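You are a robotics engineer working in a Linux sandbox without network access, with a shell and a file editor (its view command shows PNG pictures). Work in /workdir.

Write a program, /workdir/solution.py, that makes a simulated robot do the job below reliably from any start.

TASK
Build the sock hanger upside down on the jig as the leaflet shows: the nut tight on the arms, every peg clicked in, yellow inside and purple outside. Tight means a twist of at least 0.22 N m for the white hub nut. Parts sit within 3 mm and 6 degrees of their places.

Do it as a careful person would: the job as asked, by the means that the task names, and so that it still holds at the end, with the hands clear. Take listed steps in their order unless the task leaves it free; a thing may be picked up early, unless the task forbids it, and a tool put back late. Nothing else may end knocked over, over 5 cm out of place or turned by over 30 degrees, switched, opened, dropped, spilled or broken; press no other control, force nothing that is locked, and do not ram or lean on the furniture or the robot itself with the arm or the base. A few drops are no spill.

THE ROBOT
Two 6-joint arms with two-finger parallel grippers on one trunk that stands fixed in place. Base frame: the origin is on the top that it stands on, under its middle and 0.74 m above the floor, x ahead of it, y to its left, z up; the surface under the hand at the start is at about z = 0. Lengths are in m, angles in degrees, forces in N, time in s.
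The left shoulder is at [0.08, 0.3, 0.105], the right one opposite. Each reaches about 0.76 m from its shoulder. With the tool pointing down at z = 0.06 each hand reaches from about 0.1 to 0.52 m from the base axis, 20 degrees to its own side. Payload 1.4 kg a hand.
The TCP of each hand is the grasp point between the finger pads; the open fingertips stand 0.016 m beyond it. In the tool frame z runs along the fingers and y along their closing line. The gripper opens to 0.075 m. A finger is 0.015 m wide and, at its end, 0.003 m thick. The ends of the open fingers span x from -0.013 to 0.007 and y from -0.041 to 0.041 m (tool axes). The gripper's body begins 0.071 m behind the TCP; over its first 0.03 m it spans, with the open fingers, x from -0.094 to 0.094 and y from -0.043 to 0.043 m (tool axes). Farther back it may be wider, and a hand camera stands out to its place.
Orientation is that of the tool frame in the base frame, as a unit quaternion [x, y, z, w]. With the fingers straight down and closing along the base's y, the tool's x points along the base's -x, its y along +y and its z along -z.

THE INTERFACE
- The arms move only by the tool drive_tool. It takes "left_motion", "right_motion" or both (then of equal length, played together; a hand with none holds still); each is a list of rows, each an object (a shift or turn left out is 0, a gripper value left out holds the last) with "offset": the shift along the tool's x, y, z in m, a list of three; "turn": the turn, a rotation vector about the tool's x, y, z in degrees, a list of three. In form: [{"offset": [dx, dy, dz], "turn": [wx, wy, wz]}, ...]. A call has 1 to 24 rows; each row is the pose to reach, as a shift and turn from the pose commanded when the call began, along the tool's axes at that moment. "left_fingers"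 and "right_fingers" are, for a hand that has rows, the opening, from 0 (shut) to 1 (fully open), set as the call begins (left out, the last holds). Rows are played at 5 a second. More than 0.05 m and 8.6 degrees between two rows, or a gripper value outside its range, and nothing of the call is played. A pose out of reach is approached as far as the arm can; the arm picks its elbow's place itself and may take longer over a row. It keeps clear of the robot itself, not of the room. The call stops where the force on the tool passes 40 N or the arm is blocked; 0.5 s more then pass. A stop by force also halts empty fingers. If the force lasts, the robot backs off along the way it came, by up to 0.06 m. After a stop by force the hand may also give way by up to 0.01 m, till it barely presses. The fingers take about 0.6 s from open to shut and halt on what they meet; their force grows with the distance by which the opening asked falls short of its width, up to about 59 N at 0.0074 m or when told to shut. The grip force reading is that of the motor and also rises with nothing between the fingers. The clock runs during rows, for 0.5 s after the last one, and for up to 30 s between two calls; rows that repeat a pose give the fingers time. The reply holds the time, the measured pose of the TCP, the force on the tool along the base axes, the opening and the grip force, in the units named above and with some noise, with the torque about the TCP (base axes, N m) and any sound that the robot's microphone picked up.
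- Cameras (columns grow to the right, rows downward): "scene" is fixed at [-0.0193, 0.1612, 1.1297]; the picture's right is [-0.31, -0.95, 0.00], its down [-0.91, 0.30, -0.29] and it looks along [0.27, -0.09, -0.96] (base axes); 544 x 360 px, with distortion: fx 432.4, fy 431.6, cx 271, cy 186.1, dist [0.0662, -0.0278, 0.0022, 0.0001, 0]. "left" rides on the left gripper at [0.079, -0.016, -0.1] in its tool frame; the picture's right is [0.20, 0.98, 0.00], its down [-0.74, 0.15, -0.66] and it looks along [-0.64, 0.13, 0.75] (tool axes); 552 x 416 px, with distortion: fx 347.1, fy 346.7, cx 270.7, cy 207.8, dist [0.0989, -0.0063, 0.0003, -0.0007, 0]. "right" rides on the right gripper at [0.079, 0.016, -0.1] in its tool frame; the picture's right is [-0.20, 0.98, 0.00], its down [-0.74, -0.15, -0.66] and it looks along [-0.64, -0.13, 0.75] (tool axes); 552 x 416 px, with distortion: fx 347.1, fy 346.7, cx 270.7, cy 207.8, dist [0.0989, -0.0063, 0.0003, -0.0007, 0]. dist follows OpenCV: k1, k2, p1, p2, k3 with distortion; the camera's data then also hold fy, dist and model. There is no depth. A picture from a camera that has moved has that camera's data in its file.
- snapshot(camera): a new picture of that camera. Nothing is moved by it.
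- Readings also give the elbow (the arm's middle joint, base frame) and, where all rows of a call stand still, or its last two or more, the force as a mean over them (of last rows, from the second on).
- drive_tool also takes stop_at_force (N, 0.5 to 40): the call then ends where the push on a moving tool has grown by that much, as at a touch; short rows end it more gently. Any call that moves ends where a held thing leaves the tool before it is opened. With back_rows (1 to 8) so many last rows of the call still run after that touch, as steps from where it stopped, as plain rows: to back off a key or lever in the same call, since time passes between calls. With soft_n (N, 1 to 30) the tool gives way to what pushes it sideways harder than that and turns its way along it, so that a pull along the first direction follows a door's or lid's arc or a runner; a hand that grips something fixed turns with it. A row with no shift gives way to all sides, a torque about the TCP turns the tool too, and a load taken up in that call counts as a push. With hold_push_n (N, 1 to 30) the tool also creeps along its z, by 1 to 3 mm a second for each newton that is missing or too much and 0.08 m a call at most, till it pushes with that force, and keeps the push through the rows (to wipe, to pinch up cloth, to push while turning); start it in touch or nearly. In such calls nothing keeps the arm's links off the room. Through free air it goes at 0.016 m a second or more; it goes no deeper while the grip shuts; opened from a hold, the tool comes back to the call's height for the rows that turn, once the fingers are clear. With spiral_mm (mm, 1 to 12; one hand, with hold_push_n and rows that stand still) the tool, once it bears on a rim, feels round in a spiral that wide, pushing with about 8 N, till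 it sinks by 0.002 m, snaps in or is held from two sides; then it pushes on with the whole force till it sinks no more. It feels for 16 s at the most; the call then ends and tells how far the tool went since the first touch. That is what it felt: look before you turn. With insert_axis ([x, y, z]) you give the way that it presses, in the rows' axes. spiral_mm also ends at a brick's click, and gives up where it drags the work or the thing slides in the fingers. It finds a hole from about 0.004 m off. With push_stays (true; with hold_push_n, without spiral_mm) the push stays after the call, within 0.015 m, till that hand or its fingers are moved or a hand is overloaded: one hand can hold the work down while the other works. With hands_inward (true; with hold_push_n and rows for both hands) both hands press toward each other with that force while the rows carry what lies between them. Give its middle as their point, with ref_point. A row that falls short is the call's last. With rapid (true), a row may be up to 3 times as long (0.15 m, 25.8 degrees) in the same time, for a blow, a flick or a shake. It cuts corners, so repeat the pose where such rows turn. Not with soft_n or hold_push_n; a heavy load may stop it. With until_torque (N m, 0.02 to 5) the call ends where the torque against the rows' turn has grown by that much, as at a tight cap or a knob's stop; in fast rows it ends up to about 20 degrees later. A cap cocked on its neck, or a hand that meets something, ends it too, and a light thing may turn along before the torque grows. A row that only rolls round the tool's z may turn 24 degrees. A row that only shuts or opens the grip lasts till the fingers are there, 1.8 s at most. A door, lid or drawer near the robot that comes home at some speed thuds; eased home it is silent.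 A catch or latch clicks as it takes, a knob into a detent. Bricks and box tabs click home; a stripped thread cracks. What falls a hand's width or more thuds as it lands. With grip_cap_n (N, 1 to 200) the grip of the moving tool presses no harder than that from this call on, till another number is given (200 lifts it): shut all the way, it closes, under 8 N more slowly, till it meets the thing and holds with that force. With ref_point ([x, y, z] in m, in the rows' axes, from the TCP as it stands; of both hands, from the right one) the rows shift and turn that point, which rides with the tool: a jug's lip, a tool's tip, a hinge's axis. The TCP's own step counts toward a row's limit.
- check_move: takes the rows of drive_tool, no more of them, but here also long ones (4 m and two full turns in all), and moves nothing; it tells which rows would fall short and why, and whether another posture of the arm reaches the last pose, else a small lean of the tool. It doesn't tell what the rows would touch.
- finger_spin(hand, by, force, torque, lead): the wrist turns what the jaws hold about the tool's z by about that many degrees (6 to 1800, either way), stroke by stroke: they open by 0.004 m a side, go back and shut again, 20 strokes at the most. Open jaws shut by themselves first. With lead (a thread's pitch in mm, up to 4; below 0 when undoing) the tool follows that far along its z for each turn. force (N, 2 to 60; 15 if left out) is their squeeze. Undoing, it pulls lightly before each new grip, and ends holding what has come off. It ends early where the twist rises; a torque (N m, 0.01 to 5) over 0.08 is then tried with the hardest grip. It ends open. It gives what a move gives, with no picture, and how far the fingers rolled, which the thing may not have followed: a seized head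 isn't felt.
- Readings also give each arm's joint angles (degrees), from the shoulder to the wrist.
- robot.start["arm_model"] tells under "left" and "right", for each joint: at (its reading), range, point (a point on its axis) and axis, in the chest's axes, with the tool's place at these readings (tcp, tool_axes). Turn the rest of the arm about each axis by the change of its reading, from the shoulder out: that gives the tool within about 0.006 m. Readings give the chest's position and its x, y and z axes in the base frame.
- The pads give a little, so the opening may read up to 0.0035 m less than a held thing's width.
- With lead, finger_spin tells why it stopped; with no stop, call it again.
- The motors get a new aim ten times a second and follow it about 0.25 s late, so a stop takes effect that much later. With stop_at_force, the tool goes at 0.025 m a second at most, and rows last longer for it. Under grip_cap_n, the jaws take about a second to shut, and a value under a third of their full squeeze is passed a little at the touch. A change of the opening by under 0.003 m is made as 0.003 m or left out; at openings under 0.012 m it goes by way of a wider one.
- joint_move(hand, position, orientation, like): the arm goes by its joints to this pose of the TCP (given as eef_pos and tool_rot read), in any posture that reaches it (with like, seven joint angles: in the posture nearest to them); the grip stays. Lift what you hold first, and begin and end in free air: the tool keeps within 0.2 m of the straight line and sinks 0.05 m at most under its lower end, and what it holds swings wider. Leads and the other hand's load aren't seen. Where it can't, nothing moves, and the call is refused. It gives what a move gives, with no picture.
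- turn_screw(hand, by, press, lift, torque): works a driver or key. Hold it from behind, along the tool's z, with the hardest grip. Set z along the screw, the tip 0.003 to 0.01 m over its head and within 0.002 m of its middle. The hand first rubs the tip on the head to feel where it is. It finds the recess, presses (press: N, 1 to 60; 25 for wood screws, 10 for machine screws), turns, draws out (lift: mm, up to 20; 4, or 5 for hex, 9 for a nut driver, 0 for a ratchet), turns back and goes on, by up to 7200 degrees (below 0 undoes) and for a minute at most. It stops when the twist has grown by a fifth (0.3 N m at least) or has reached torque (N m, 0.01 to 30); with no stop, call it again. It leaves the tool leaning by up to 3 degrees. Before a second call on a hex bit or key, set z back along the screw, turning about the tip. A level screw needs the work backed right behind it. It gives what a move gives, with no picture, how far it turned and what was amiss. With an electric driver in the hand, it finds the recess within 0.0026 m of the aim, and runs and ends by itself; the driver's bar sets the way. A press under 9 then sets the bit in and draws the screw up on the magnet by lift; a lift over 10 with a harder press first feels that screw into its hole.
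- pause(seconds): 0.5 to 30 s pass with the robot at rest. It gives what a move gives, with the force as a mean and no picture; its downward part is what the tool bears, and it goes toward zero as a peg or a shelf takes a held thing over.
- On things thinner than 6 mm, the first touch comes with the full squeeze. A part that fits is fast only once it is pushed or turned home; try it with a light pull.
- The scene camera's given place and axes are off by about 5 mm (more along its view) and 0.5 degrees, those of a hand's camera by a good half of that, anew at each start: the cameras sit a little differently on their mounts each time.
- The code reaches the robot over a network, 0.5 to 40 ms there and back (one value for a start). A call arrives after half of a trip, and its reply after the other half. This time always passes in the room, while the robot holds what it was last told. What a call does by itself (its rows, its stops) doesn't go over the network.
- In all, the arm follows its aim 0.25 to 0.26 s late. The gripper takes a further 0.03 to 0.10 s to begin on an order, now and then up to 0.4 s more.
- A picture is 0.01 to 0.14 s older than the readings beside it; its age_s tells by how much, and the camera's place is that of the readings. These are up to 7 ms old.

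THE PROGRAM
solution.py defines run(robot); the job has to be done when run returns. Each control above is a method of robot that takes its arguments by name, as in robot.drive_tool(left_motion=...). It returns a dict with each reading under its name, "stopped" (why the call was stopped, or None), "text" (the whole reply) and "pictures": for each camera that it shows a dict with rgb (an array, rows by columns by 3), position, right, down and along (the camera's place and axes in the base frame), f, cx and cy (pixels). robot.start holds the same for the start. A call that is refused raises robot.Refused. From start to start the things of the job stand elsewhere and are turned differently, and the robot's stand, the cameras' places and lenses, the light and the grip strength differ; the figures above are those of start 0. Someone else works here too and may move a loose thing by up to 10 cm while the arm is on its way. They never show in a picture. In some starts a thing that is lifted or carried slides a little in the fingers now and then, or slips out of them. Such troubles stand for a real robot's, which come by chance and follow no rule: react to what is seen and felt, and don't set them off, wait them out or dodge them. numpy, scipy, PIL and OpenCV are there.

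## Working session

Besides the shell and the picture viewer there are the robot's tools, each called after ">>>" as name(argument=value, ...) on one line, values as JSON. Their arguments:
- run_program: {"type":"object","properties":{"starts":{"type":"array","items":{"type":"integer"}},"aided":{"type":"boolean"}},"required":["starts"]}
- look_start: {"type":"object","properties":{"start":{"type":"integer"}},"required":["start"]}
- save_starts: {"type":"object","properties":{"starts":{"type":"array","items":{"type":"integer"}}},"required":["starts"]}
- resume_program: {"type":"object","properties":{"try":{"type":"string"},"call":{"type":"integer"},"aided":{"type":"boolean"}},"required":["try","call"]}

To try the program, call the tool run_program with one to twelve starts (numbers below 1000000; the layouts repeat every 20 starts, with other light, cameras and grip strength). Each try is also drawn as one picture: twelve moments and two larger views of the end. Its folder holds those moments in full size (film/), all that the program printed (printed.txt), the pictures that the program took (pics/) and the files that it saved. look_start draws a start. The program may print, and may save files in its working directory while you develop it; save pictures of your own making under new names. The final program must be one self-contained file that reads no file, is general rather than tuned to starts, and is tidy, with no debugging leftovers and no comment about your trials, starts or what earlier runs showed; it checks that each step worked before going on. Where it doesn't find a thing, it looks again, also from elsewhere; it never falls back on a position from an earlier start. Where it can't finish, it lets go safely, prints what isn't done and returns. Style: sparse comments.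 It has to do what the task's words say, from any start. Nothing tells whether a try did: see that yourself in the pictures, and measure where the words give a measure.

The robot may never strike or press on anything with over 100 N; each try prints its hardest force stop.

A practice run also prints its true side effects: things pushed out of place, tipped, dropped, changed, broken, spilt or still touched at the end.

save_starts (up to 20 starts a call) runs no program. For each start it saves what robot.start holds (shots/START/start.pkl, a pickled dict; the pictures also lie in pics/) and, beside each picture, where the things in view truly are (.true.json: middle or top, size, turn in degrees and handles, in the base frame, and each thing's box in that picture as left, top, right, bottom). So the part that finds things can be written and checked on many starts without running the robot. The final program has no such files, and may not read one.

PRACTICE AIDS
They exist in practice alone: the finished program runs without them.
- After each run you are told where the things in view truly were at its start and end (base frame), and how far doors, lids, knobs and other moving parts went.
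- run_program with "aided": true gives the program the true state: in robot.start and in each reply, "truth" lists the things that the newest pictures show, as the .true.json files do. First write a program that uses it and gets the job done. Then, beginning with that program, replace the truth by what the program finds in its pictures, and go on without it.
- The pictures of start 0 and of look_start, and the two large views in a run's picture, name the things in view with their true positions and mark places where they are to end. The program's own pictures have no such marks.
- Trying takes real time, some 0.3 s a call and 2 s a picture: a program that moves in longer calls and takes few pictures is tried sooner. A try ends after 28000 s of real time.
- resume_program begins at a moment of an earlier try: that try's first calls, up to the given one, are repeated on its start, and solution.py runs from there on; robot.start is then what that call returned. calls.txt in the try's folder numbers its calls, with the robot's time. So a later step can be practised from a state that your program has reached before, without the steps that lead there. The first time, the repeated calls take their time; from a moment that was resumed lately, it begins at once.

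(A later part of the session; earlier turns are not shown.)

View /workdir/v/a.png

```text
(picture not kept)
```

```bash
cd /workdir && wc -l src/*.py dev/*
```

```text
     184 src/kin.py
     115 src/look.py
      90 src/models.py
     332 src/motion.py
     325 src/plan.py
     132 src/shape.py
     506 src/task.py
     197 src/vision.py
     711 src/world.py
       9 dev/c1.py
      13 dev/c10.py
      14 dev/c11.py
      13 dev/c12.py
       7 dev/c13.py
      26 dev/c2.py
      18 dev/c3.py
      16 dev/c4.py
      44 dev/c5.py
      12 dev/c6.py
      21 dev/c7.py
      23 dev/c8.py
      39 dev/c9.py
       5 dev/c_.py
    2582 dev/cams.pkl
       9 dev/common.py
     214 dev/e1.py
      28 dev/e_.py
       9 dev/ed.py
   13128 dev/fingers.pkl
      20 dev/fs.py
      16 dev/g1.py
      14 dev/g2.py
      12 dev/g3.py
      31 dev/g4.py
      11 dev/g5.py
     162 dev/geo.py
      14 dev/h1.py
      42 dev/h2.py
      22 dev/hd.py
       3 dev/hl.sh
       2 dev/hubposes.pkl
      13 dev/hv.py
      19 dev/id1.py
      12 dev/ih.py
      14 dev/k1.py
      13 dev/k2.py
      10 dev/k3.py
       6 dev/k4.py
      15 dev/k5.py
     146 dev/kin_old.py
      18 dev/mem.py
       3 dev/mk.sh
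      16 dev/mos.py
      91 dev/off.py
      12 dev/p1.py
      17 dev/p2.py
       9 dev/p3.py
      19 dev/p4.py
       0 dev/par.json
       3 dev/par.sh
       9 dev/pk.py
     322 dev/plan_sidepush.py
      88 dev/rec.py
       7 dev/res.py
      13 dev/s1.py
      18 dev/s2.py
      17 dev/s3.py
     117 dev/shape_old.py
       9 dev/sum.py
       3 dev/sum.sh
      12 dev/sv.py
      10 dev/t1.py
      27 dev/t2.py
      21 dev/t3.py
      38 dev/t4.py
       4 dev/t5.py
     269 dev/task_v1.py
      11 dev/tq.py
       5 dev/tr.sh
       5 dev/two.sh
      57 dev/x1.py
      27 dev/x2.py
      27 dev/x3.py
      19 dev/x4.py
      17 dev/x5.py
      11 dev/x6.py
      18 dev/x7.py
      20 dev/x8.py
      21 dev/x9.py
      18 dev/x_guard.py
      45 dev/xlib.py
   20892 total
```

```bash
cd /workdir && cat src/world.py
```

```text
# ------------------------------------------------------- what is known where

Posture = namedtuple("Posture", "joints slack opening")

CAMERA_MOUNT = {
    "left": pose(rotation(np.radians((-34.36, -27.97, 74.7))), (0.079, -0.016, -0.1)),
    "right": pose(rotation(np.radians((-29.4, -36.2, 96.85))), (0.079, 0.016, -0.1))}
DRIFT = np.array([0.045, 0.03, 0.02, 0.035, 0.05, 0.03])
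USUAL_JOINTS = np.array([0.0, 26.0, 75.0, 80.0, 90.0, 0.0])
SPOTS = np.mgrid[-0.05:0.8:0.015, -0.9:0.9:0.015, 0:1].reshape(3, -1).T
LAYERS = np.array([0.014, 0.066])
SLIP = spread(3, 0.1, 3, 0.3, 8, 0.3)
SLIPS = [pose(about((0, 1, 0), turn), (x, 0, z)) for turn in (0, 15, -15, 35, -35)
         for x in (0, 0.008, -0.008) for z in (0, 0.008)]


class Setback(Exception):
    """A step did not work out."""


class Stale(Setback):
    """A plan no longer fits what is seen."""


class Belief:
    """One Kalman filter over the arms' geometry and the poses of all things."""

    def __init__(self):
        self.nodes, self.cov = [], np.zeros((0, 0))

    def enrol(self, node, size):
        self.nodes.append(node)
        self.cov = np.pad(self.cov, (0, size))
        return slice(len(self.cov) - size, len(self.cov))

    def reset(self, node, cov):
        self.cov[node.slot] = self.cov[:, node.slot] = 0
        self.cov[node.slot, node.slot] = cov

    def relative(self, thing, camera):
        """Sensitivity and covariance of a thing's pose as a camera sees it."""
        H = adjoint(inv(thing.pose)) @ (thing.jacobian() - camera.jacobian())
        return H, H @ self.cov @ H.T + thing.kind.noise

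    def update(self, H, cov, step, narrowed):
        gain = np.linalg.solve(cov, H @ self.cov).T
        self.cov -= gain @ (cov - narrowed) @ gain.T
        self.cov = (self.cov + self.cov.T) / 2
        change = gain @ step
        for node in self.nodes:
            if node.known:
                node.correct(change[node.slot])


class Node:
    """An uncertain pose that rides on its parent's."""

    def __init__(self, belief, size=6):
        self.belief, self.slot = belief, belief.enrol(self, size)
        self.parent = self.local = None

    @property
    def known(self):
        return self.local is not None

    @property
    def pose(self):
        if not self.known:
            raise Setback(f"the {self} is lost")
        return self.parent.pose @ self.local if self.parent else self.local

    def put(self, T, cov, axes=None, parent=None):
        self.parent, self.local = parent, inv(parent.pose) @ T if parent else T
        self.belief.reset(self, 0)
        self.loosen(cov, axes)

    def hand_to(self, parent):
        """Let it ride on another parent from where it is."""
        T, cov = self.pose, self.belief.cov
        H = adjoint(inv(T)) @ (self.jacobian() - parent.jacobian())
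        cov[self.slot] = H @ cov
        cov[:, self.slot] = cov @ H.T
        self.parent, self.local = parent, inv(parent.pose) @ T

    def loosen(self, cov, axes=None):
        A = np.eye(6) if axes is None else adjoint(inv(self.pose) @ axes)
        self.belief.cov[self.slot, self.slot] += A @ cov @ A.T

    def jacobian(self):
        J = self.parent.jacobian() if self.parent else np.zeros((6, len(self.belief.cov)))
        J[:, self.slot] = self.own_jacobian()
        return J

    def own_jacobian(self):
        return adjoint(self.pose)

    def correct(self, change):
        self.local = nudged(self.local, change)


class Thing(Node):
    def __init__(self, belief, kind, colour):
        super().__init__(belief)
        self.kind, self.colour = kind, colour
        self.edge_colour = colour if kind.marks is kind.shape else None
        self.seen_in = self.held_in = self.seat = self.last_place = None
        self.share = self.clearest = 0.0

    def __str__(self):
        return f"{self.colour} peg" if self.kind is PEG else self.kind.name

    @property
    def centre(self):
        return apply(self.pose, self.kind.shape.centre)

    @property
    def top(self):
        return np.append(self.centre[:2], apply(self.pose, self.kind.shape.corners)[:, 2].max())

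    @property
    def loose(self):
        return self.known and not self.seat and not isinstance(self.parent, Linkage)

    def lay(self, T, shift, turn):
        """Take it to rest at T, give or take a shift (mm) and a turn on its support."""
        self.put(T, self.kind.play)
        self.loosen(spread(shift, shift, 0.1, 0.05, 0.05, turn), pose(None, self.centre))

    def relabel(self, twin):
        A, cov = adjoint(inv(twin)), self.belief.cov
        self.local = self.local @ twin
        cov[self.slot] = A @ cov[self.slot]
        cov[:, self.slot] = cov[:, self.slot] @ A.T

    def unsettle(self, shift):
        if isinstance(self.parent, Thing):
            return self.parent.unsettle(shift / 2)
        turn = math.degrees(shift / 1000 / self.kind.shape.radius)
        free = 1.0 if self.parent or self.kind is HUB else 0.1
        self.loosen(spread(shift, shift, free * shift, free * turn, free * turn, turn),
                    pose(None, self.centre))

    def forget(self):
        self.parent = self.local = self.seen_in = self.seat = None
        self.clearest = 0.0


class Linkage(Node):
    """An arm's true tool pose: each joint has an offset, a sag, a backlash and a drift."""

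    def __init__(self, belief, side):
        super().__init__(belief, 24)
        self.side, self.foot = side, np.array([0.06, 0.3 * SIDE[side], 0.0])
        self.parent, self.camera = Node(belief), Node(belief)
        self.parent.local = spun(flat(0.002, 0, 0, 0), (0, 1, 0), -0.9, self.foot + 0.064 * UP)
        self.camera.parent, self.camera.local = self, CAMERA_MOUNT[side]
        tool, points, axes = chain(side, USUAL_JOINTS)
        self.recentring = -twists(points - tool[:3, 3], axes)[:3] * (0, 0, 0, 1, 0.8, 0.8)
        self.errors = np.zeros((4, 6))
        self.errors[0, 1:3], self.errors[2, 0] = 0.25, 0.09
        self.errors[1] = 0, 0.05, 0, 0.5, 1.27, 0
        self.parts = [Thing(belief, kind, "black") for kind in (*FINGERS, RAIL)]
        self.posture = self.load = self.other = None
        self.doubt()

    def doubt(self, share=1.0):
        """Give up all, or a share, of the trust in what has been learned about the arm."""
        if share == 1:
            for node in (self, self.parent, self.camera):
                self.belief.reset(node, 0)
        offset, sag = (0.6, 0.5, 0.5, 2, 1.6, 2.7), (0, 0.02, 0.02, 0.12, 0.2, 0.2)
        deviations = share * np.r_[offset, sag, 0.04, [0.02] * 5, DRIFT]
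        self.belief.cov[self.slot, self.slot] += np.diag(deviations ** 2)
        self.parent.loosen(share ** 2 * spread(4, 3, 2, 0.2, 0.4, 0), pose(None, self.foot))
        self.camera.loosen(share ** 2 * spread(2.7, 2.7, 4, 0.2, 0.2, 0.2))

    def read(self, reply):
        q = np.delete(reply[f"{self.side}_joint angles"], 2)
        tool, points, axes = chain(self.side, q)
        J = twists(points - tool[:3, 3], axes)[:3] * 1000
        miss = (reply[f"{self.side}_eef_pos"] - tool[:3, 3]) * 1000
        q = q + J.T @ np.linalg.solve(J @ J.T + 4 * np.eye(3), miss)
        slack = self.slack_at(q) if self.posture else np.zeros(6)
        self.take(Posture(q, slack, reply[f"{self.side}_gripper_width"]))

    def slack_at(self, q):
        return np.clip(self.posture.slack - (q - self.posture.joints) / 0.17, -1, 1)

    def drift_kept(self, q):
        return np.exp(-abs(q - self.posture.joints) / 3)

    def bias_at(self, q):
        causes = np.ones(6), gravity_torques(self.side, q), self.slack_at(q), self.drift_kept(q)
        return (self.errors * causes).sum(0)

    def take(self, posture):
        if self.posture:
            kept = self.drift_kept(posture.joints)
            drift = np.arange(self.slot.stop - 6, self.slot.stop)
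            self.errors[3] *= kept
            self.belief.cov[drift] *= kept[:, None]
            self.belief.cov[:, drift] *= kept
            self.belief.cov[drift, drift] += (1 - kept ** 2) * DRIFT ** 2
        self.posture = posture
        self.causes = np.array([np.ones(6), gravity_torques(self.side, posture.joints),
                                posture.slack, np.ones(6)])
        for part, s in zip(self.parts, (0.5, -0.5, 0)):
            part.parent, part.local = self, pose(None, (0, s * posture.opening, 0))
        self.correct(np.zeros(24))

    def correct(self, change):
        self.errors += change.reshape(4, 6)
        self.bias = (self.errors * self.causes).sum(0)
        tool, *self.joint_axes = chain(self.side, self.posture.joints + self.bias)
        self.local = shifted(tool, self.recentring @ self.errors[0])

    def links(self, q):
        """The tool's pose, and the centres of spheres that cover the arm."""
        tool, (_, shoulder, elbow, nod, wrist, _), axes = chain(self.side, q + self.bias)
        crook = elbow + 0.06 * about(axes[2], -76.2) @ unit(nod - elbow)
        centres = [*np.linspace(shoulder, elbow, 6), *np.linspace(crook, nod, 4),
                   wrist - 0.062 * axes[4]]
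        return self.base @ tool, apply(self.base, centres)

    @property
    def base(self):
        return self.parent.pose @ pose(None, self.recentring @ self.errors[0])

    def own_jacobian(self):
        J = np.tile(twists(*self.joint_axes), 4) * self.causes.ravel()
        J[:3, :6] += self.recentring
        return adjoint(self.parent.pose) @ J


def screened(eye, pts, things):
    blocked = np.zeros(len(pts), bool)
    for thing in things:
        back = inv(thing.pose)
        blocked |= thing.kind.shape.blocks(apply(back, eye), apply(back, pts))
    return blocked


def replayed(views):
    """Each view in turn, with its arm's model set back to the posture it had then."""
    for view in views:
        now = view.hand.posture
        view.hand.take(view.posture)
        yield view
        view.hand.take(now)
        view.shed()


class World:
    """Finds the things in the hand cameras' pictures and keeps track of them."""

    def __init__(self, belief):
        self.belief, self.rng = belief, np.random.default_rng(0)
        self.jig, self.block = Thing(belief, JIG, "slot"), Thing(belief, BLOCK, "slot")
        self.tray, self.leaflet = Thing(belief, TRAY, "pegs"), Thing(belief, LEAFLET, "white")
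        self.hub, self.nut = Thing(belief, HUB, "white"), Thing(belief, NUT, "white")
        self.arms = [Thing(belief, ARM, "teal") for _ in range(6)]
        self.pegs = [Thing(belief, PEG, colour) for colour in PEG_HOLES for _ in range(6)]
        self.parts = [self.hub, self.nut, *self.arms, *self.pegs]
        self.things = [self.jig, *self.arms, self.block, self.hub, self.nut, *self.pegs,
                       self.tray, self.leaflet]
        self.former_places = []
        self.traces = {t.colour: np.zeros((2, len(LAYERS), len(SPOTS))) for t in self.things}

    def present(self):
        return [thing for thing in self.things if thing.known]

    def axes(self):
        """The jig's place, with x across the slot and away from the robot."""
        axes = self.jig.pose @ flat(0, 0, 0, 90)
        return axes @ flat(0, 0, 0, 0 if axes[:2, 0] @ (axes[:2, 3] + (0.3, 0)) > 0 else 180)

    def support(self, pts):
        """Height of the top under each point."""
        height = np.zeros(np.shape(pts)[:-1])
        for stand in (self.jig, self.block, self.tray):
            top = stand.kind.shape.high
            if stand.known:
                over = (abs(apply(inv(stand.pose), pts)) < top)[..., :2].all(-1)
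                height = np.maximum(height, top[2] * over)
        return height[()]

    def on_table(self, spots):
        """Whether spots lie on the stretch of table that the robot and the things mark out."""
        back = inv(self.axes())
        marks = apply(back, [0 * UP, *self.former_places, *(t.centre for t in self.present())])
        x, y, _ = apply(back, spots).T
        return (x > marks[0, 0] + 0.02) & (abs(y - y.clip(*np.sort(marks[:, 1])[[0, -1]])) < 0.02)

    def sunk(self, part):
        """How far a part has to be lifted to come free of what it stands in."""
        upright = part.kind in (HUB, PEG) and part.pose[2, 2] > 0.9
        if part.parent is self.hub:
            return 0.009 if part.kind is ARM else 0.014
        return -part.kind.shape.low[2] if upright else 0.0

    def off_hole(self, spot):
        holes = apply(self.tray.pose, np.divide(TRAY_HOLES, 1000))
        return np.linalg.norm((holes - spot)[:, :2], axis=1).min()

    def free_holes(self):
        pegs = [apply(inv(self.tray.pose), peg.centre) for peg in self.pegs if peg.known]
        return [hole for hole in TRAY_HOLES
                if np.linalg.norm(1000 * np.array(pegs) - hole - 15 * UP, axis=1).min() > 35]

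    def hidden(self, view, skip, pts):
        others = [other for other in view.hand.parts + self.present() if other is not skip]
        return screened(view.camera[:3, 3], pts, others)

    def edges(self, view, thing, T):
        """The thing's edge samples that the view would show if it were at T."""
        shape, eye = thing.kind.shape, apply(inv(T), view.camera[:3, 3])
        index, contour, lands = shape.outline(eye)
        points, tangents = shape.points[index], shape.tangents[index]
        uv, ahead = view.project(apply(T, [points, points + tangents]))
        length = np.linalg.norm(ahead - uv, axis=1) * (points[:, 2] > thing.kind.fitted_above)
        use = np.flatnonzero(shape.rank[index] < length / (3 if thing.edge_colour else 5))
        use = use[~shape.blocks(eye, points[use])]
        total = max(len(use), 1)
        use = use[view.lookup(view.inside, uv[use])]
        use = use[~self.hidden(view, thing, apply(T, points[use]))]
        return Edges(points[use], tangents[use], lands[use], contour[use], shape.rim[index[use]],
                     len(use) / total)

    def refine(self, view, thing, prior, cov, start, reach):
        for width in ([reach, 3] if reach > 5 else [reach]):
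            edges = self.edges(view, thing, start)
            if len(edges.points) < 20:
                return None, edges.share
            fit = view.fit(edges, thing.edge_colour, prior, cov, start, width)
            start = fit.pose
        return fit, edges.share

    def patch(self, view, thing, centre, reach, mask=None):
        mask = view.colours[thing.colour] if mask is None else mask
        return Patch(view, mask, centre, thing.kind.marks.radius, reach,
                     functools.partial(self.hidden, view, thing))

    def track(self, view, thing, least_share=0.25):
        """Update a thing from a view: True if it is there, False if not, None if unclear."""
        T, kind = thing.pose, thing.kind
        probes = kind.shape.probes[::7]
        uv = view.project(apply(T, probes))
        shown = view.lookup(view.inside, uv)
        far = np.linalg.norm(thing.centre - view.camera[:3, 3]) > 0.3 + 5 * kind.shape.radius
        if far or shown.mean() < 0.6 * least_share:
            return None
        H, cov = self.belief.relative(thing, view.hand.camera)
< truncated lines 355-433 >
        T, tool = part.pose, view.hand.pose
        earlier, part.held_in = part.held_in, view
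        if earlier and view.repeats(earlier, part):
            return
        note("changed", bool(earlier))  # DEV
        cov, A = self.belief.relative(part, view.hand.camera)[1], adjoint(inv(T) @ tool)
        stay, _ = self.refine(view, part, T, cov, T, 7)
        if stay is None or self.obscured(view.hand, tool) > 0.3:
            part.held_in = earlier
            return
        best = stay._replace(score=stay.score + 0.09)
        for slip, reach in itertools.product(SLIPS, (7, 20)):
            start = tool @ slip @ part.local
            fit, _ = self.refine(view, part, start, cov + A @ SLIP @ A.T, start, reach)
            if fit and fit.score > best.score and fit.count > 0.6 * stay.count:
                best = fit
            if reach > 7 and best.score > 1.1 * part.kind.score:
                break
        moved = (np.array(gap(best.pose, stay.pose)) > (0.001, 1.5)).any()
        if moved and best.score > 0.85 * part.kind.score:
            note("slip", stay.score, best.score, gap(best.pose, T))  # DEV
            part.local = inv(tool) @ best.pose
            part.loosen(SLIP / 4, tool)

    def touch(self, part, holder, rise):
        """A held part was felt to be higher than thought: it lies nearer to the camera."""
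        eye = apply(inv(part.pose), part.parent.camera.pose[:3, 3])
        doubt = np.r_[0.005 * unit(eye), 0, 0, 0]
        part.loosen(np.outer(doubt, doubt) + spread(0, 0, 0, 1, 1, 0))
        H, cov = self.belief.relative(part, holder)
        gain = cov[2] / (cov[2, 2] + 0.0002 ** 2)
        self.belief.update(H, cov, gain * rise, cov - np.outer(gain, cov[2]))
        note("touch", rise)  # DEV

    def obscured(self, hand, tool):
        """Share of a hand's load that other things would hide from its camera."""
        pts = apply(tool @ hand.load.local, hand.load.kind.shape.probes[::3])
        eye = (tool @ hand.camera.local)[:3, 3]
        others = [thing for thing in self.present() if thing is not hand.load]
        return np.average(screened(eye, pts, others), weights=np.square(pts - eye).sum(1) ** -2)

    def update(self, view):
        """Take in a new view: measure what is known, drop what has gone, find what is missing."""
        for part in self.parts:
            if part.parent is view.hand:
                self.check_slip(view, part)
        self.observe(view)
        for part in self.parts:
            if part.known and part.seen_in is not view and part.loose:
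                cover = self.cover(view, part)
                if cover is not None and cover < 0.25:
                    note("gone", part, cover)  # DEV
                    self.lose(part)
        self.discover(view, [*self.parts, self.block])
        if self.hub.loose and self.sunk(self.hub) and not self.block.known:
            self.locate_block([view])
        view.shed()

    def discover(self, view, things):
        """Try the missing ones of these things on the blobs that nothing known explains."""
        for colour in dict.fromkeys(thing.colour for thing in things if not thing.known):
            alike = [t for t in self.present() if t.edge_colour == colour]
            coloured = view.colours[colour] * view.inside
            mask = coloured * ~view.silhouette(alike, 3)
            solid = cv2.morphologyEx(np.uint8(mask > 0.5), cv2.MORPH_OPEN, np.ones((3, 3)))
            count, labels = cv2.connectedComponents(cv2.dilate(solid, np.ones((5, 5))))
            areas = np.bincount(labels[solid > 0], minlength=count)
            hints = np.zeros(mask.shape)
            for label in [k for k in np.argsort(-areas)[:12] if areas[k] > 30]:
                blob = (labels == label) * mask
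                missing = {t.kind: t for t in things if t.colour == colour and not t.known}
                guesses = [(*match, thing) for thing in missing.values()
                           for match in self._guess(view, thing, blob, coloured - mask)]
                if missing and not self._explain(view, guesses, blob.sum()):
                    hints[labels == label] = view.on_wood(labels == label) if guesses else -1
            spots = self.spots().reshape(-1, 3)
            uv = view.project(spots)
            shown = view.lookup(view.inside & ~view.gripper, uv)
            shown[shown] = ~self.hidden(view, None, spots[shown])
            weight = shown * (0.06 / np.square(spots - view.camera[:3, 3]).sum(1)).clip(0, 1)
            self.traces[colour] += np.reshape([weight * view.lookup(hints, uv), weight],
                                              self.traces[colour].shape)

    def spots(self):
        return SPOTS + UP * (self.support(SPOTS) + LAYERS[:, None])[..., None]

    def lose(self, part):
        if part.known:
            part.last_place = part.centre
            part.forget()
            near = np.linalg.norm((SPOTS - part.last_place)[:, :2], axis=1) < 0.3
            self.traces[part.colour][..., near] = 0

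    def likely_spot(self, part):
        """Where to look for a part: at unexplained colour, else where nobody has looked yet."""
        origin = self.jig.centre if part.last_place is None else part.last_place
        reach = 0.35 if part.last_place is None else 0.1
        prior = 0.12 / (1 + np.square((SPOTS - origin)[:, :2] / reach).sum(1))
        layers = 2 if part is self.hub else 1
        hits, looks = self.traces[part.colour][:, :layers]
        chance, spots = (hits + prior) / (looks + 0.4), self.spots()[:layers]
        chance[1:] -= 0.3 + 10 * self.support(SPOTS)
        for thing in self.present():
            if thing.colour == part.colour and thing in self.parts:
                chance *= thing.kind.shape.distance(apply(inv(thing.pose), spots[0])) > 0.02
        chance *= ramp(STAND.distance(spots[0]), 0.005, 0.03) * ramp(SPOTS[:, 0], -0.1, 0.1)
        chance *= np.hypot(SPOTS[:, 0] - 0.06, abs(SPOTS[:, 1]) - 0.3) < 0.78
        chance *= abs(apply(inv(self.axes()), SPOTS)[:, 0] + 0.05) < 0.41
        if self.leaflet.known:
            x, y, _ = apply(inv(self.leaflet.pose), SPOTS).T
            chance *= (x < -0.01) | (abs(y) > 0.23)
        spot = spots.reshape(-1, 3)[chance.argmax()]
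        near = np.exp(-np.square((spots - spot) / 0.06).sum(2))
        looks += near * (0.5 + 0.5 * looks)
        return spot

    def _explain(self, view, guesses, area):
        guesses = [g for g in guesses if g[0] > 0.25 * area and g[2] > 0.75 and g[3] > 0.7]
        guesses.sort(key=lambda guess: -guess[0])
        best = None
        for gain, T, _, _, thing in guesses[:6 + len(guesses) // 10]:
            thing.lay(T, 5, 5)
            cov = self.belief.relative(thing, view.hand.camera)[1]
            fit, _ = self.refine(view, thing, T, cov, T, 8 if thing.edge_colour else 20)
            thing.forget()
            merit = fit.score / thing.kind.score + gain / area if fit else 0
            if fit and (best is None or merit > best[0]):
                best = merit, thing, T, fit.pose
        if best is None:
            return False
        _, thing, T, fitted = best
        centre, goal = (apply(U, thing.kind.marks.centre) for U in (T, fitted))
        axis = 2 if math.hypot(*T[:2, 2]) > 0.5 else 0
        T = spun(T, UP, heading(fitted[:3, axis]) - heading(T[:3, axis]), centre)
        if thing.kind is HUB:
            T = T @ flat(0, 0, 0, heading(T[:3, :3].T @ fitted[:3, 0]))
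        thing.lay(shifted(T, view.ground(view.project(goal), centre[2]) - centre), 2, 2)
        self.identify(view, thing)
        thing.lay(thing.pose, 30, 6)
        least_share = 0.3 if thing is self.jig else 0.55
        if not self._unlikely(view, thing) and self.track(view, thing, least_share):
            note("found", view, thing)  # DEV
            return True
        thing.forget()
        return False

    def _unlikely(self, view, thing):
        if thing.kind is PEG and self.sunk(thing) and self.off_hole(thing.centre) > 0.005:
            return True
        reach = 0.04 if thing.kind is ARM else 0.008
        return any(other is not thing and other.kind is thing.kind and other.seen_in is not view
                   and np.linalg.norm(other.centre - thing.centre) < reach
                   for other in self.present())

    def _guess(self, view, thing, blob, claimed):
        uv, area = np.argwhere(blob > 0.5).mean(0)[::-1], blob.sum()
        kind, floor = thing.kind, 0.0
        if thing in self.parts:
            floor = next(top for top in (JIG_TOP / 1000, TRAY_TOP / 1000, 0.0)
                         if not top or self.support(view.ground(uv, top + 0.01)) == top)
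        patches = {}
        for rest in kind.rests:
            standing = kind in (HUB, PEG) and rest[2, 2] > 0.9
            holder = max(floor, BLOCK_TOP / 1000) if kind is HUB else TRAY_TOP / 1000
            rest = shifted(rest, UP * (holder if standing else floor))
            height = round(apply(rest, kind.marks.centre)[2], 3)
            spot = view.ground(uv, height)
            size = area / (kind.marks.radius * view.pixels_per_metre(spot)) ** 2
            if not (0.02 < size < 4 and np.linalg.norm(spot - view.hand.foot) < 0.85):
                continue
            if standing and kind is PEG and self.off_hole(spot) > 0.012:
                continue
            if height not in patches:
                reach = 0.45 * kind.marks.radius * view.pixels_per_metre(spot)
                patches[height] = self.patch(view, thing, spot, reach, blob + claimed / 2)
            round_one = kind is NUT and abs(rest[2, 2]) > 0.9
            step = 360 if round_one else 15 if thing.colour == "white" else 6
            for yaw in range(0, kind.period, step):
                yield patches[height].match(kind.marks, flat(*spot[:2], 0, yaw) @ rest)

    def locate_tray(self, views):
        """Search for the tray's pattern of pegs, and tell the colour in each hole."""
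        cell = 0.005
        grid = np.moveaxis(np.mgrid[-0.1:0.8:cell, -0.8:0.8:cell, 0.045:0.061:0.015], 0, -1)
        yellow = purple = looks = 0.0
        for view in replayed(views):
            uv = view.project(grid)
            weight = view.lookup(view.inside & ~view.gripper, uv)
            weight = weight / np.square(grid - view.camera[:3, 3]).sum(-1)
            yellow += (view.lookup(view.colours["yellow"], uv) * weight).sum(-1)
            purple += (view.lookup(view.colours["purple"], uv) * weight).sum(-1)
            looks += weight.sum(-1)
        shade = cv2.GaussianBlur((yellow - purple) / (looks + 10), (0, 0), 1)
        best = (0.15, None, None)
        for yaw in range(0, 180, 2):
            holes = np.round(apply(flat(0, 0, 0, yaw), TRAY_HOLES)[:, :2] / 1000 / cell).astype(int)
            score = np.mean([np.roll(abs(shade), -hole, (0, 1)) for hole in holes], axis=0)
            at = np.unravel_index(score.argmax(), score.shape)
            if score[at] > best[0]:
                best = score[at], flat(*grid[at][0, :2], 0, yaw), (holes + at) % shade.shape
        note("tray", best[0])  # DEV
        if best[1] is not None:
            self.tray.lay(best[1], 5, 2)
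            for peg, k in zip(self.pegs, np.argsort(-shade[tuple(best[2].T)])):
                self.stand_in_tray(peg, k)

    def stand_in_tray(self, peg, k):
        hole = self.tray.pose @ pose(None, np.divide(TRAY_HOLES[k], 1000))
        peg.put(hole, spread(0.3, 0.3, 0.1, 0.7, 0.7, 3), parent=self.tray)

    def locate_leaflet(self, views):
        """Search behind the jig for the sheet, which is cooler in tone than all around it."""
        def border(x0, x1, y0, y1, out):
            loop = oblong(x0 - out, x1 + out, y0 - out, y1 + out, 0)
            return np.concatenate(np.linspace(loop, np.roll(loop, -1, 0), 7)[1:-1])

        pairs = [np.concatenate([border(*LEAFLET_SHEET, out), border(*LEAFLET_SQUARE, -out)])
                 for out in (-6, 9)]
        axes = self.axes()
        poses = np.array([axes @ flat(x, y, 0, yaw) for x in np.arange(0.13, 0.31, 0.008)
                          for y in np.arange(-0.24, 0.245, 0.01) for yaw in range(-15, 16, 3)])
        pts = apply_each(poses, apply(LEAFLET_FACE, pairs)[:, None] / 1000)
        score = np.zeros(len(poses))
        for view in replayed(views):
            if view.lookup(view.inside, view.project(pts[0, ::50])).mean() > 0.2:
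                usable = view.inside & ~view.gripper & ~view.silhouette([self.jig], 2)
                for some in np.array_split(np.arange(len(poses)), 20):
                    uv = view.project(pts[:, some])
                    paper, beside = view.lookup(view.warmth, uv)
                    contrast = np.clip(beside - paper, -0.15, 0.15) * (paper < 0.1)
                    score[some] += (contrast * view.lookup(usable, uv).all(0)).sum(1)
        note("leaflet", score.max(), np.percentile(score, 99))  # DEV
        if score.max() > 2:
            self.leaflet.lay(poses[score.argmax()], 5, 1.5)

    def locate_block(self, views):
        """Search for the block under a standing hub, which hides its slot."""
        best = (BLOCK.score, None)
        for view in replayed(views):
            if not self.track(view, self.hub, 0.7):
                continue
            for yaw, (x, y) in itertools.product((0, 60, 120), [(0, 0)] + [
                    (x, y) for x in np.linspace(-0.045, 0.045, 7) for y in (-0.037, 0.037)]):
                T = flat(*self.hub.pose[:2, 3], 0, heading(self.hub.pose[:3, 0]) + yaw)
                T = T @ flat(x, y, 0, 0)
                fit, share = self.refine(view, self.block, T, spread(6, 6, 0.5, 0.2, 0.2, 4), T, 12)
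                if fit and share > 0.3 and fit.score > best[0]:
                    best = fit.score, flat(*fit.pose[:2, 3], 0, heading(fit.pose[:3, 0]))
        if best[1] is not None:
            self.block.lay(best[1], 2, 2)
            self.hub.clearest = 0.0

    def digest(self, views, wanted):
        """Calibrate the arms afresh from a set of views, and map the table."""
        for hand in {view.hand for view in views}:
            hand.doubt()
        for thing in self.present():
            if thing in wanted:
                thing.forget()
                self.traces[thing.colour] *= 0
            elif not thing.parent:
                thing.lay(thing.pose, 4, 1.5)
        for view in replayed(views):
            if view.posture.opening > 0.03:
                for finger in view.hand.parts[:2]:
                    self.track(view, finger)
            self.observe(view)
            self.discover(view, wanted)

    def survey(self, views):
        self.digest(views, [*self.arms, self.jig, self.block])
        self.locate_tray(views)
        if self.jig.known:
            self.locate_leaflet(views)
        self.digest(views, [*self.arms, self.hub, self.nut])
        if self.hub.known and self.hub.pose[2, 2] > 0.9 and not self.block.known:
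            self.locate_block(views)
        self.digest(views, [])
```

```bash
cd /workdir && sed -n 354,436p src/world.py
```

```text
        H, cov = self.belief.relative(thing, view.hand.camera)
        moves = [view.project(apply(nudged(T, d), probes[shown])) - uv[shown]
                 for d in np.linalg.cholesky(cov).T]
        doubt = min(2.5 * math.sqrt(np.square(moves).sum((0, 2)).mean()) + 1.5, 60)
        start, reach = T, doubt
        if kind is TRAY and doubt > 6 or (
                kind is PEG and doubt > 0.018 * view.pixels_per_metre(thing.centre)
                and isinstance(thing.parent, Thing)):
            return None
        if doubt > 9 and kind not in (*FINGERS, LEAFLET):
            patch = self.patch(view, thing, apply(T, kind.marks.centre), doubt)
            _, moved, share, cover = patch.match(kind.marks, T)
            if share > 0.6 and cover > 0.6:
                start, reach = moved, 6 + doubt / 5
            elif doubt > 18:
                return False if share > 0.8 and thing.edge_colour else None
        fit, share = self.refine(view, thing, T, cov, start, reach)
        if fit is None or share < least_share:
            return None
        surprise = fit.step @ np.linalg.solve(cov, fit.step)
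        note("fit", view, thing, fit, share, doubt, surprise)  # DEV
        if fit.score < kind.score * (0.75 + 0.25 * ramp(doubt, 3, 10)):
            return False if share > 0.7 else None
        if surprise > 30:
            thing.unsettle(1.0)
            view.hand.doubt(0.03)
            return None
        self.belief.update(H, cov, fit.step, fit.cov)
        thing.seen_in, thing.share = view, share
        return True

    def identify(self, view, thing):
        """Switch to a look-alike pose of the thing where that explains more of the view."""
        cov = self.belief.relative(thing, view.hand.camera)[1]
        twins, merits = [np.eye(4), *thing.kind.twins], []
        stands = [s for s in (self.jig, self.block) if s.known and thing.kind is HUB
                  and thing.pose[2, 2] > 0.9 and gap(s.pose, thing.pose)[0] < 0.1]
        for twin in twins:
            T, A = thing.pose @ twin, adjoint(inv(twin))
            fit, _ = self.refine(view, thing, T, A @ cov @ A.T, T, 4)
            merit = fit.count * (fit.score - 0.45 + 0.05 * (T[2, 2] > 0.9)) if fit else 0.0
            merits.append(merit + sum(50 * abs(s.pose[:3, 0] @ T[:3, 0]) for s in stands))
        merits[0] += 0.5
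        thing.relabel(twins[np.argmax(merits)])

    def observe(self, view):
        for thing in self.present() * 2:
            if thing.known and thing.seen_in is not view and self.track(view, thing):
                clear = thing.share ** 2 * view.pixels_per_metre(thing.centre)
                if thing.kind.twins and not thing.parent and clear > 1.1 * thing.clearest:
                    thing.clearest = clear
                    self.identify(view, thing)
                if thing.loose and self._doubled(thing):
                    note("doubled", thing)  # DEV
                    thing.forget()

    def _doubled(self, thing):
        """Whether a thing has been mistaken for another of its kind."""
        others = [t for t in self.present() if t.kind is thing.kind and t is not thing]
        return any(t.kind.shape.distance(apply(inv(t.pose), [thing.centre]))[0] < 0.0005
                   for t in others)

    def cover(self, view, thing):
        """Share of a thing's expected silhouette that has its colour, if that can be seen."""
        uv = np.argwhere(view.silhouette([thing], 0))[::7, ::-1]
        if len(uv) < 25 or np.linalg.norm(thing.centre - view.camera[:3, 3]) > 0.4:
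            return None
        depth = apply(inv(view.camera), thing.centre)[2] + 0.5 * thing.kind.shape.radius
        rays = np.column_stack([(uv - view.middle) / view.focal, np.ones(len(uv))])
        pts, floor = apply(view.camera, rays * depth), self.support(thing.centre) + 0.003
        pts = np.where(pts[:, 2:] < floor, view.ground(uv, floor), pts)
        shown = view.lookup(view.inside, uv) & ~self.hidden(view, thing, pts)
        shown &= view.lookup(view.colours["black"], uv) < 0.5
        framed = view.lookup(view.inside, view.project(apply(thing.pose, thing.kind.shape.probes)))
        if depth < 0.05 or shown.mean() < 0.6 or framed.mean() < 0.5:
            return None
        return view.lookup(view.colours[thing.colour], uv[shown]).mean()

    def check_slip(self, view, part):
        """Start afresh on a held part's pose where another one explains the view better."""
        T, tool = part.pose, view.hand.pose
        earlier, part.held_in = part.held_in, view
        if earlier and view.repeats(earlier, part):
```

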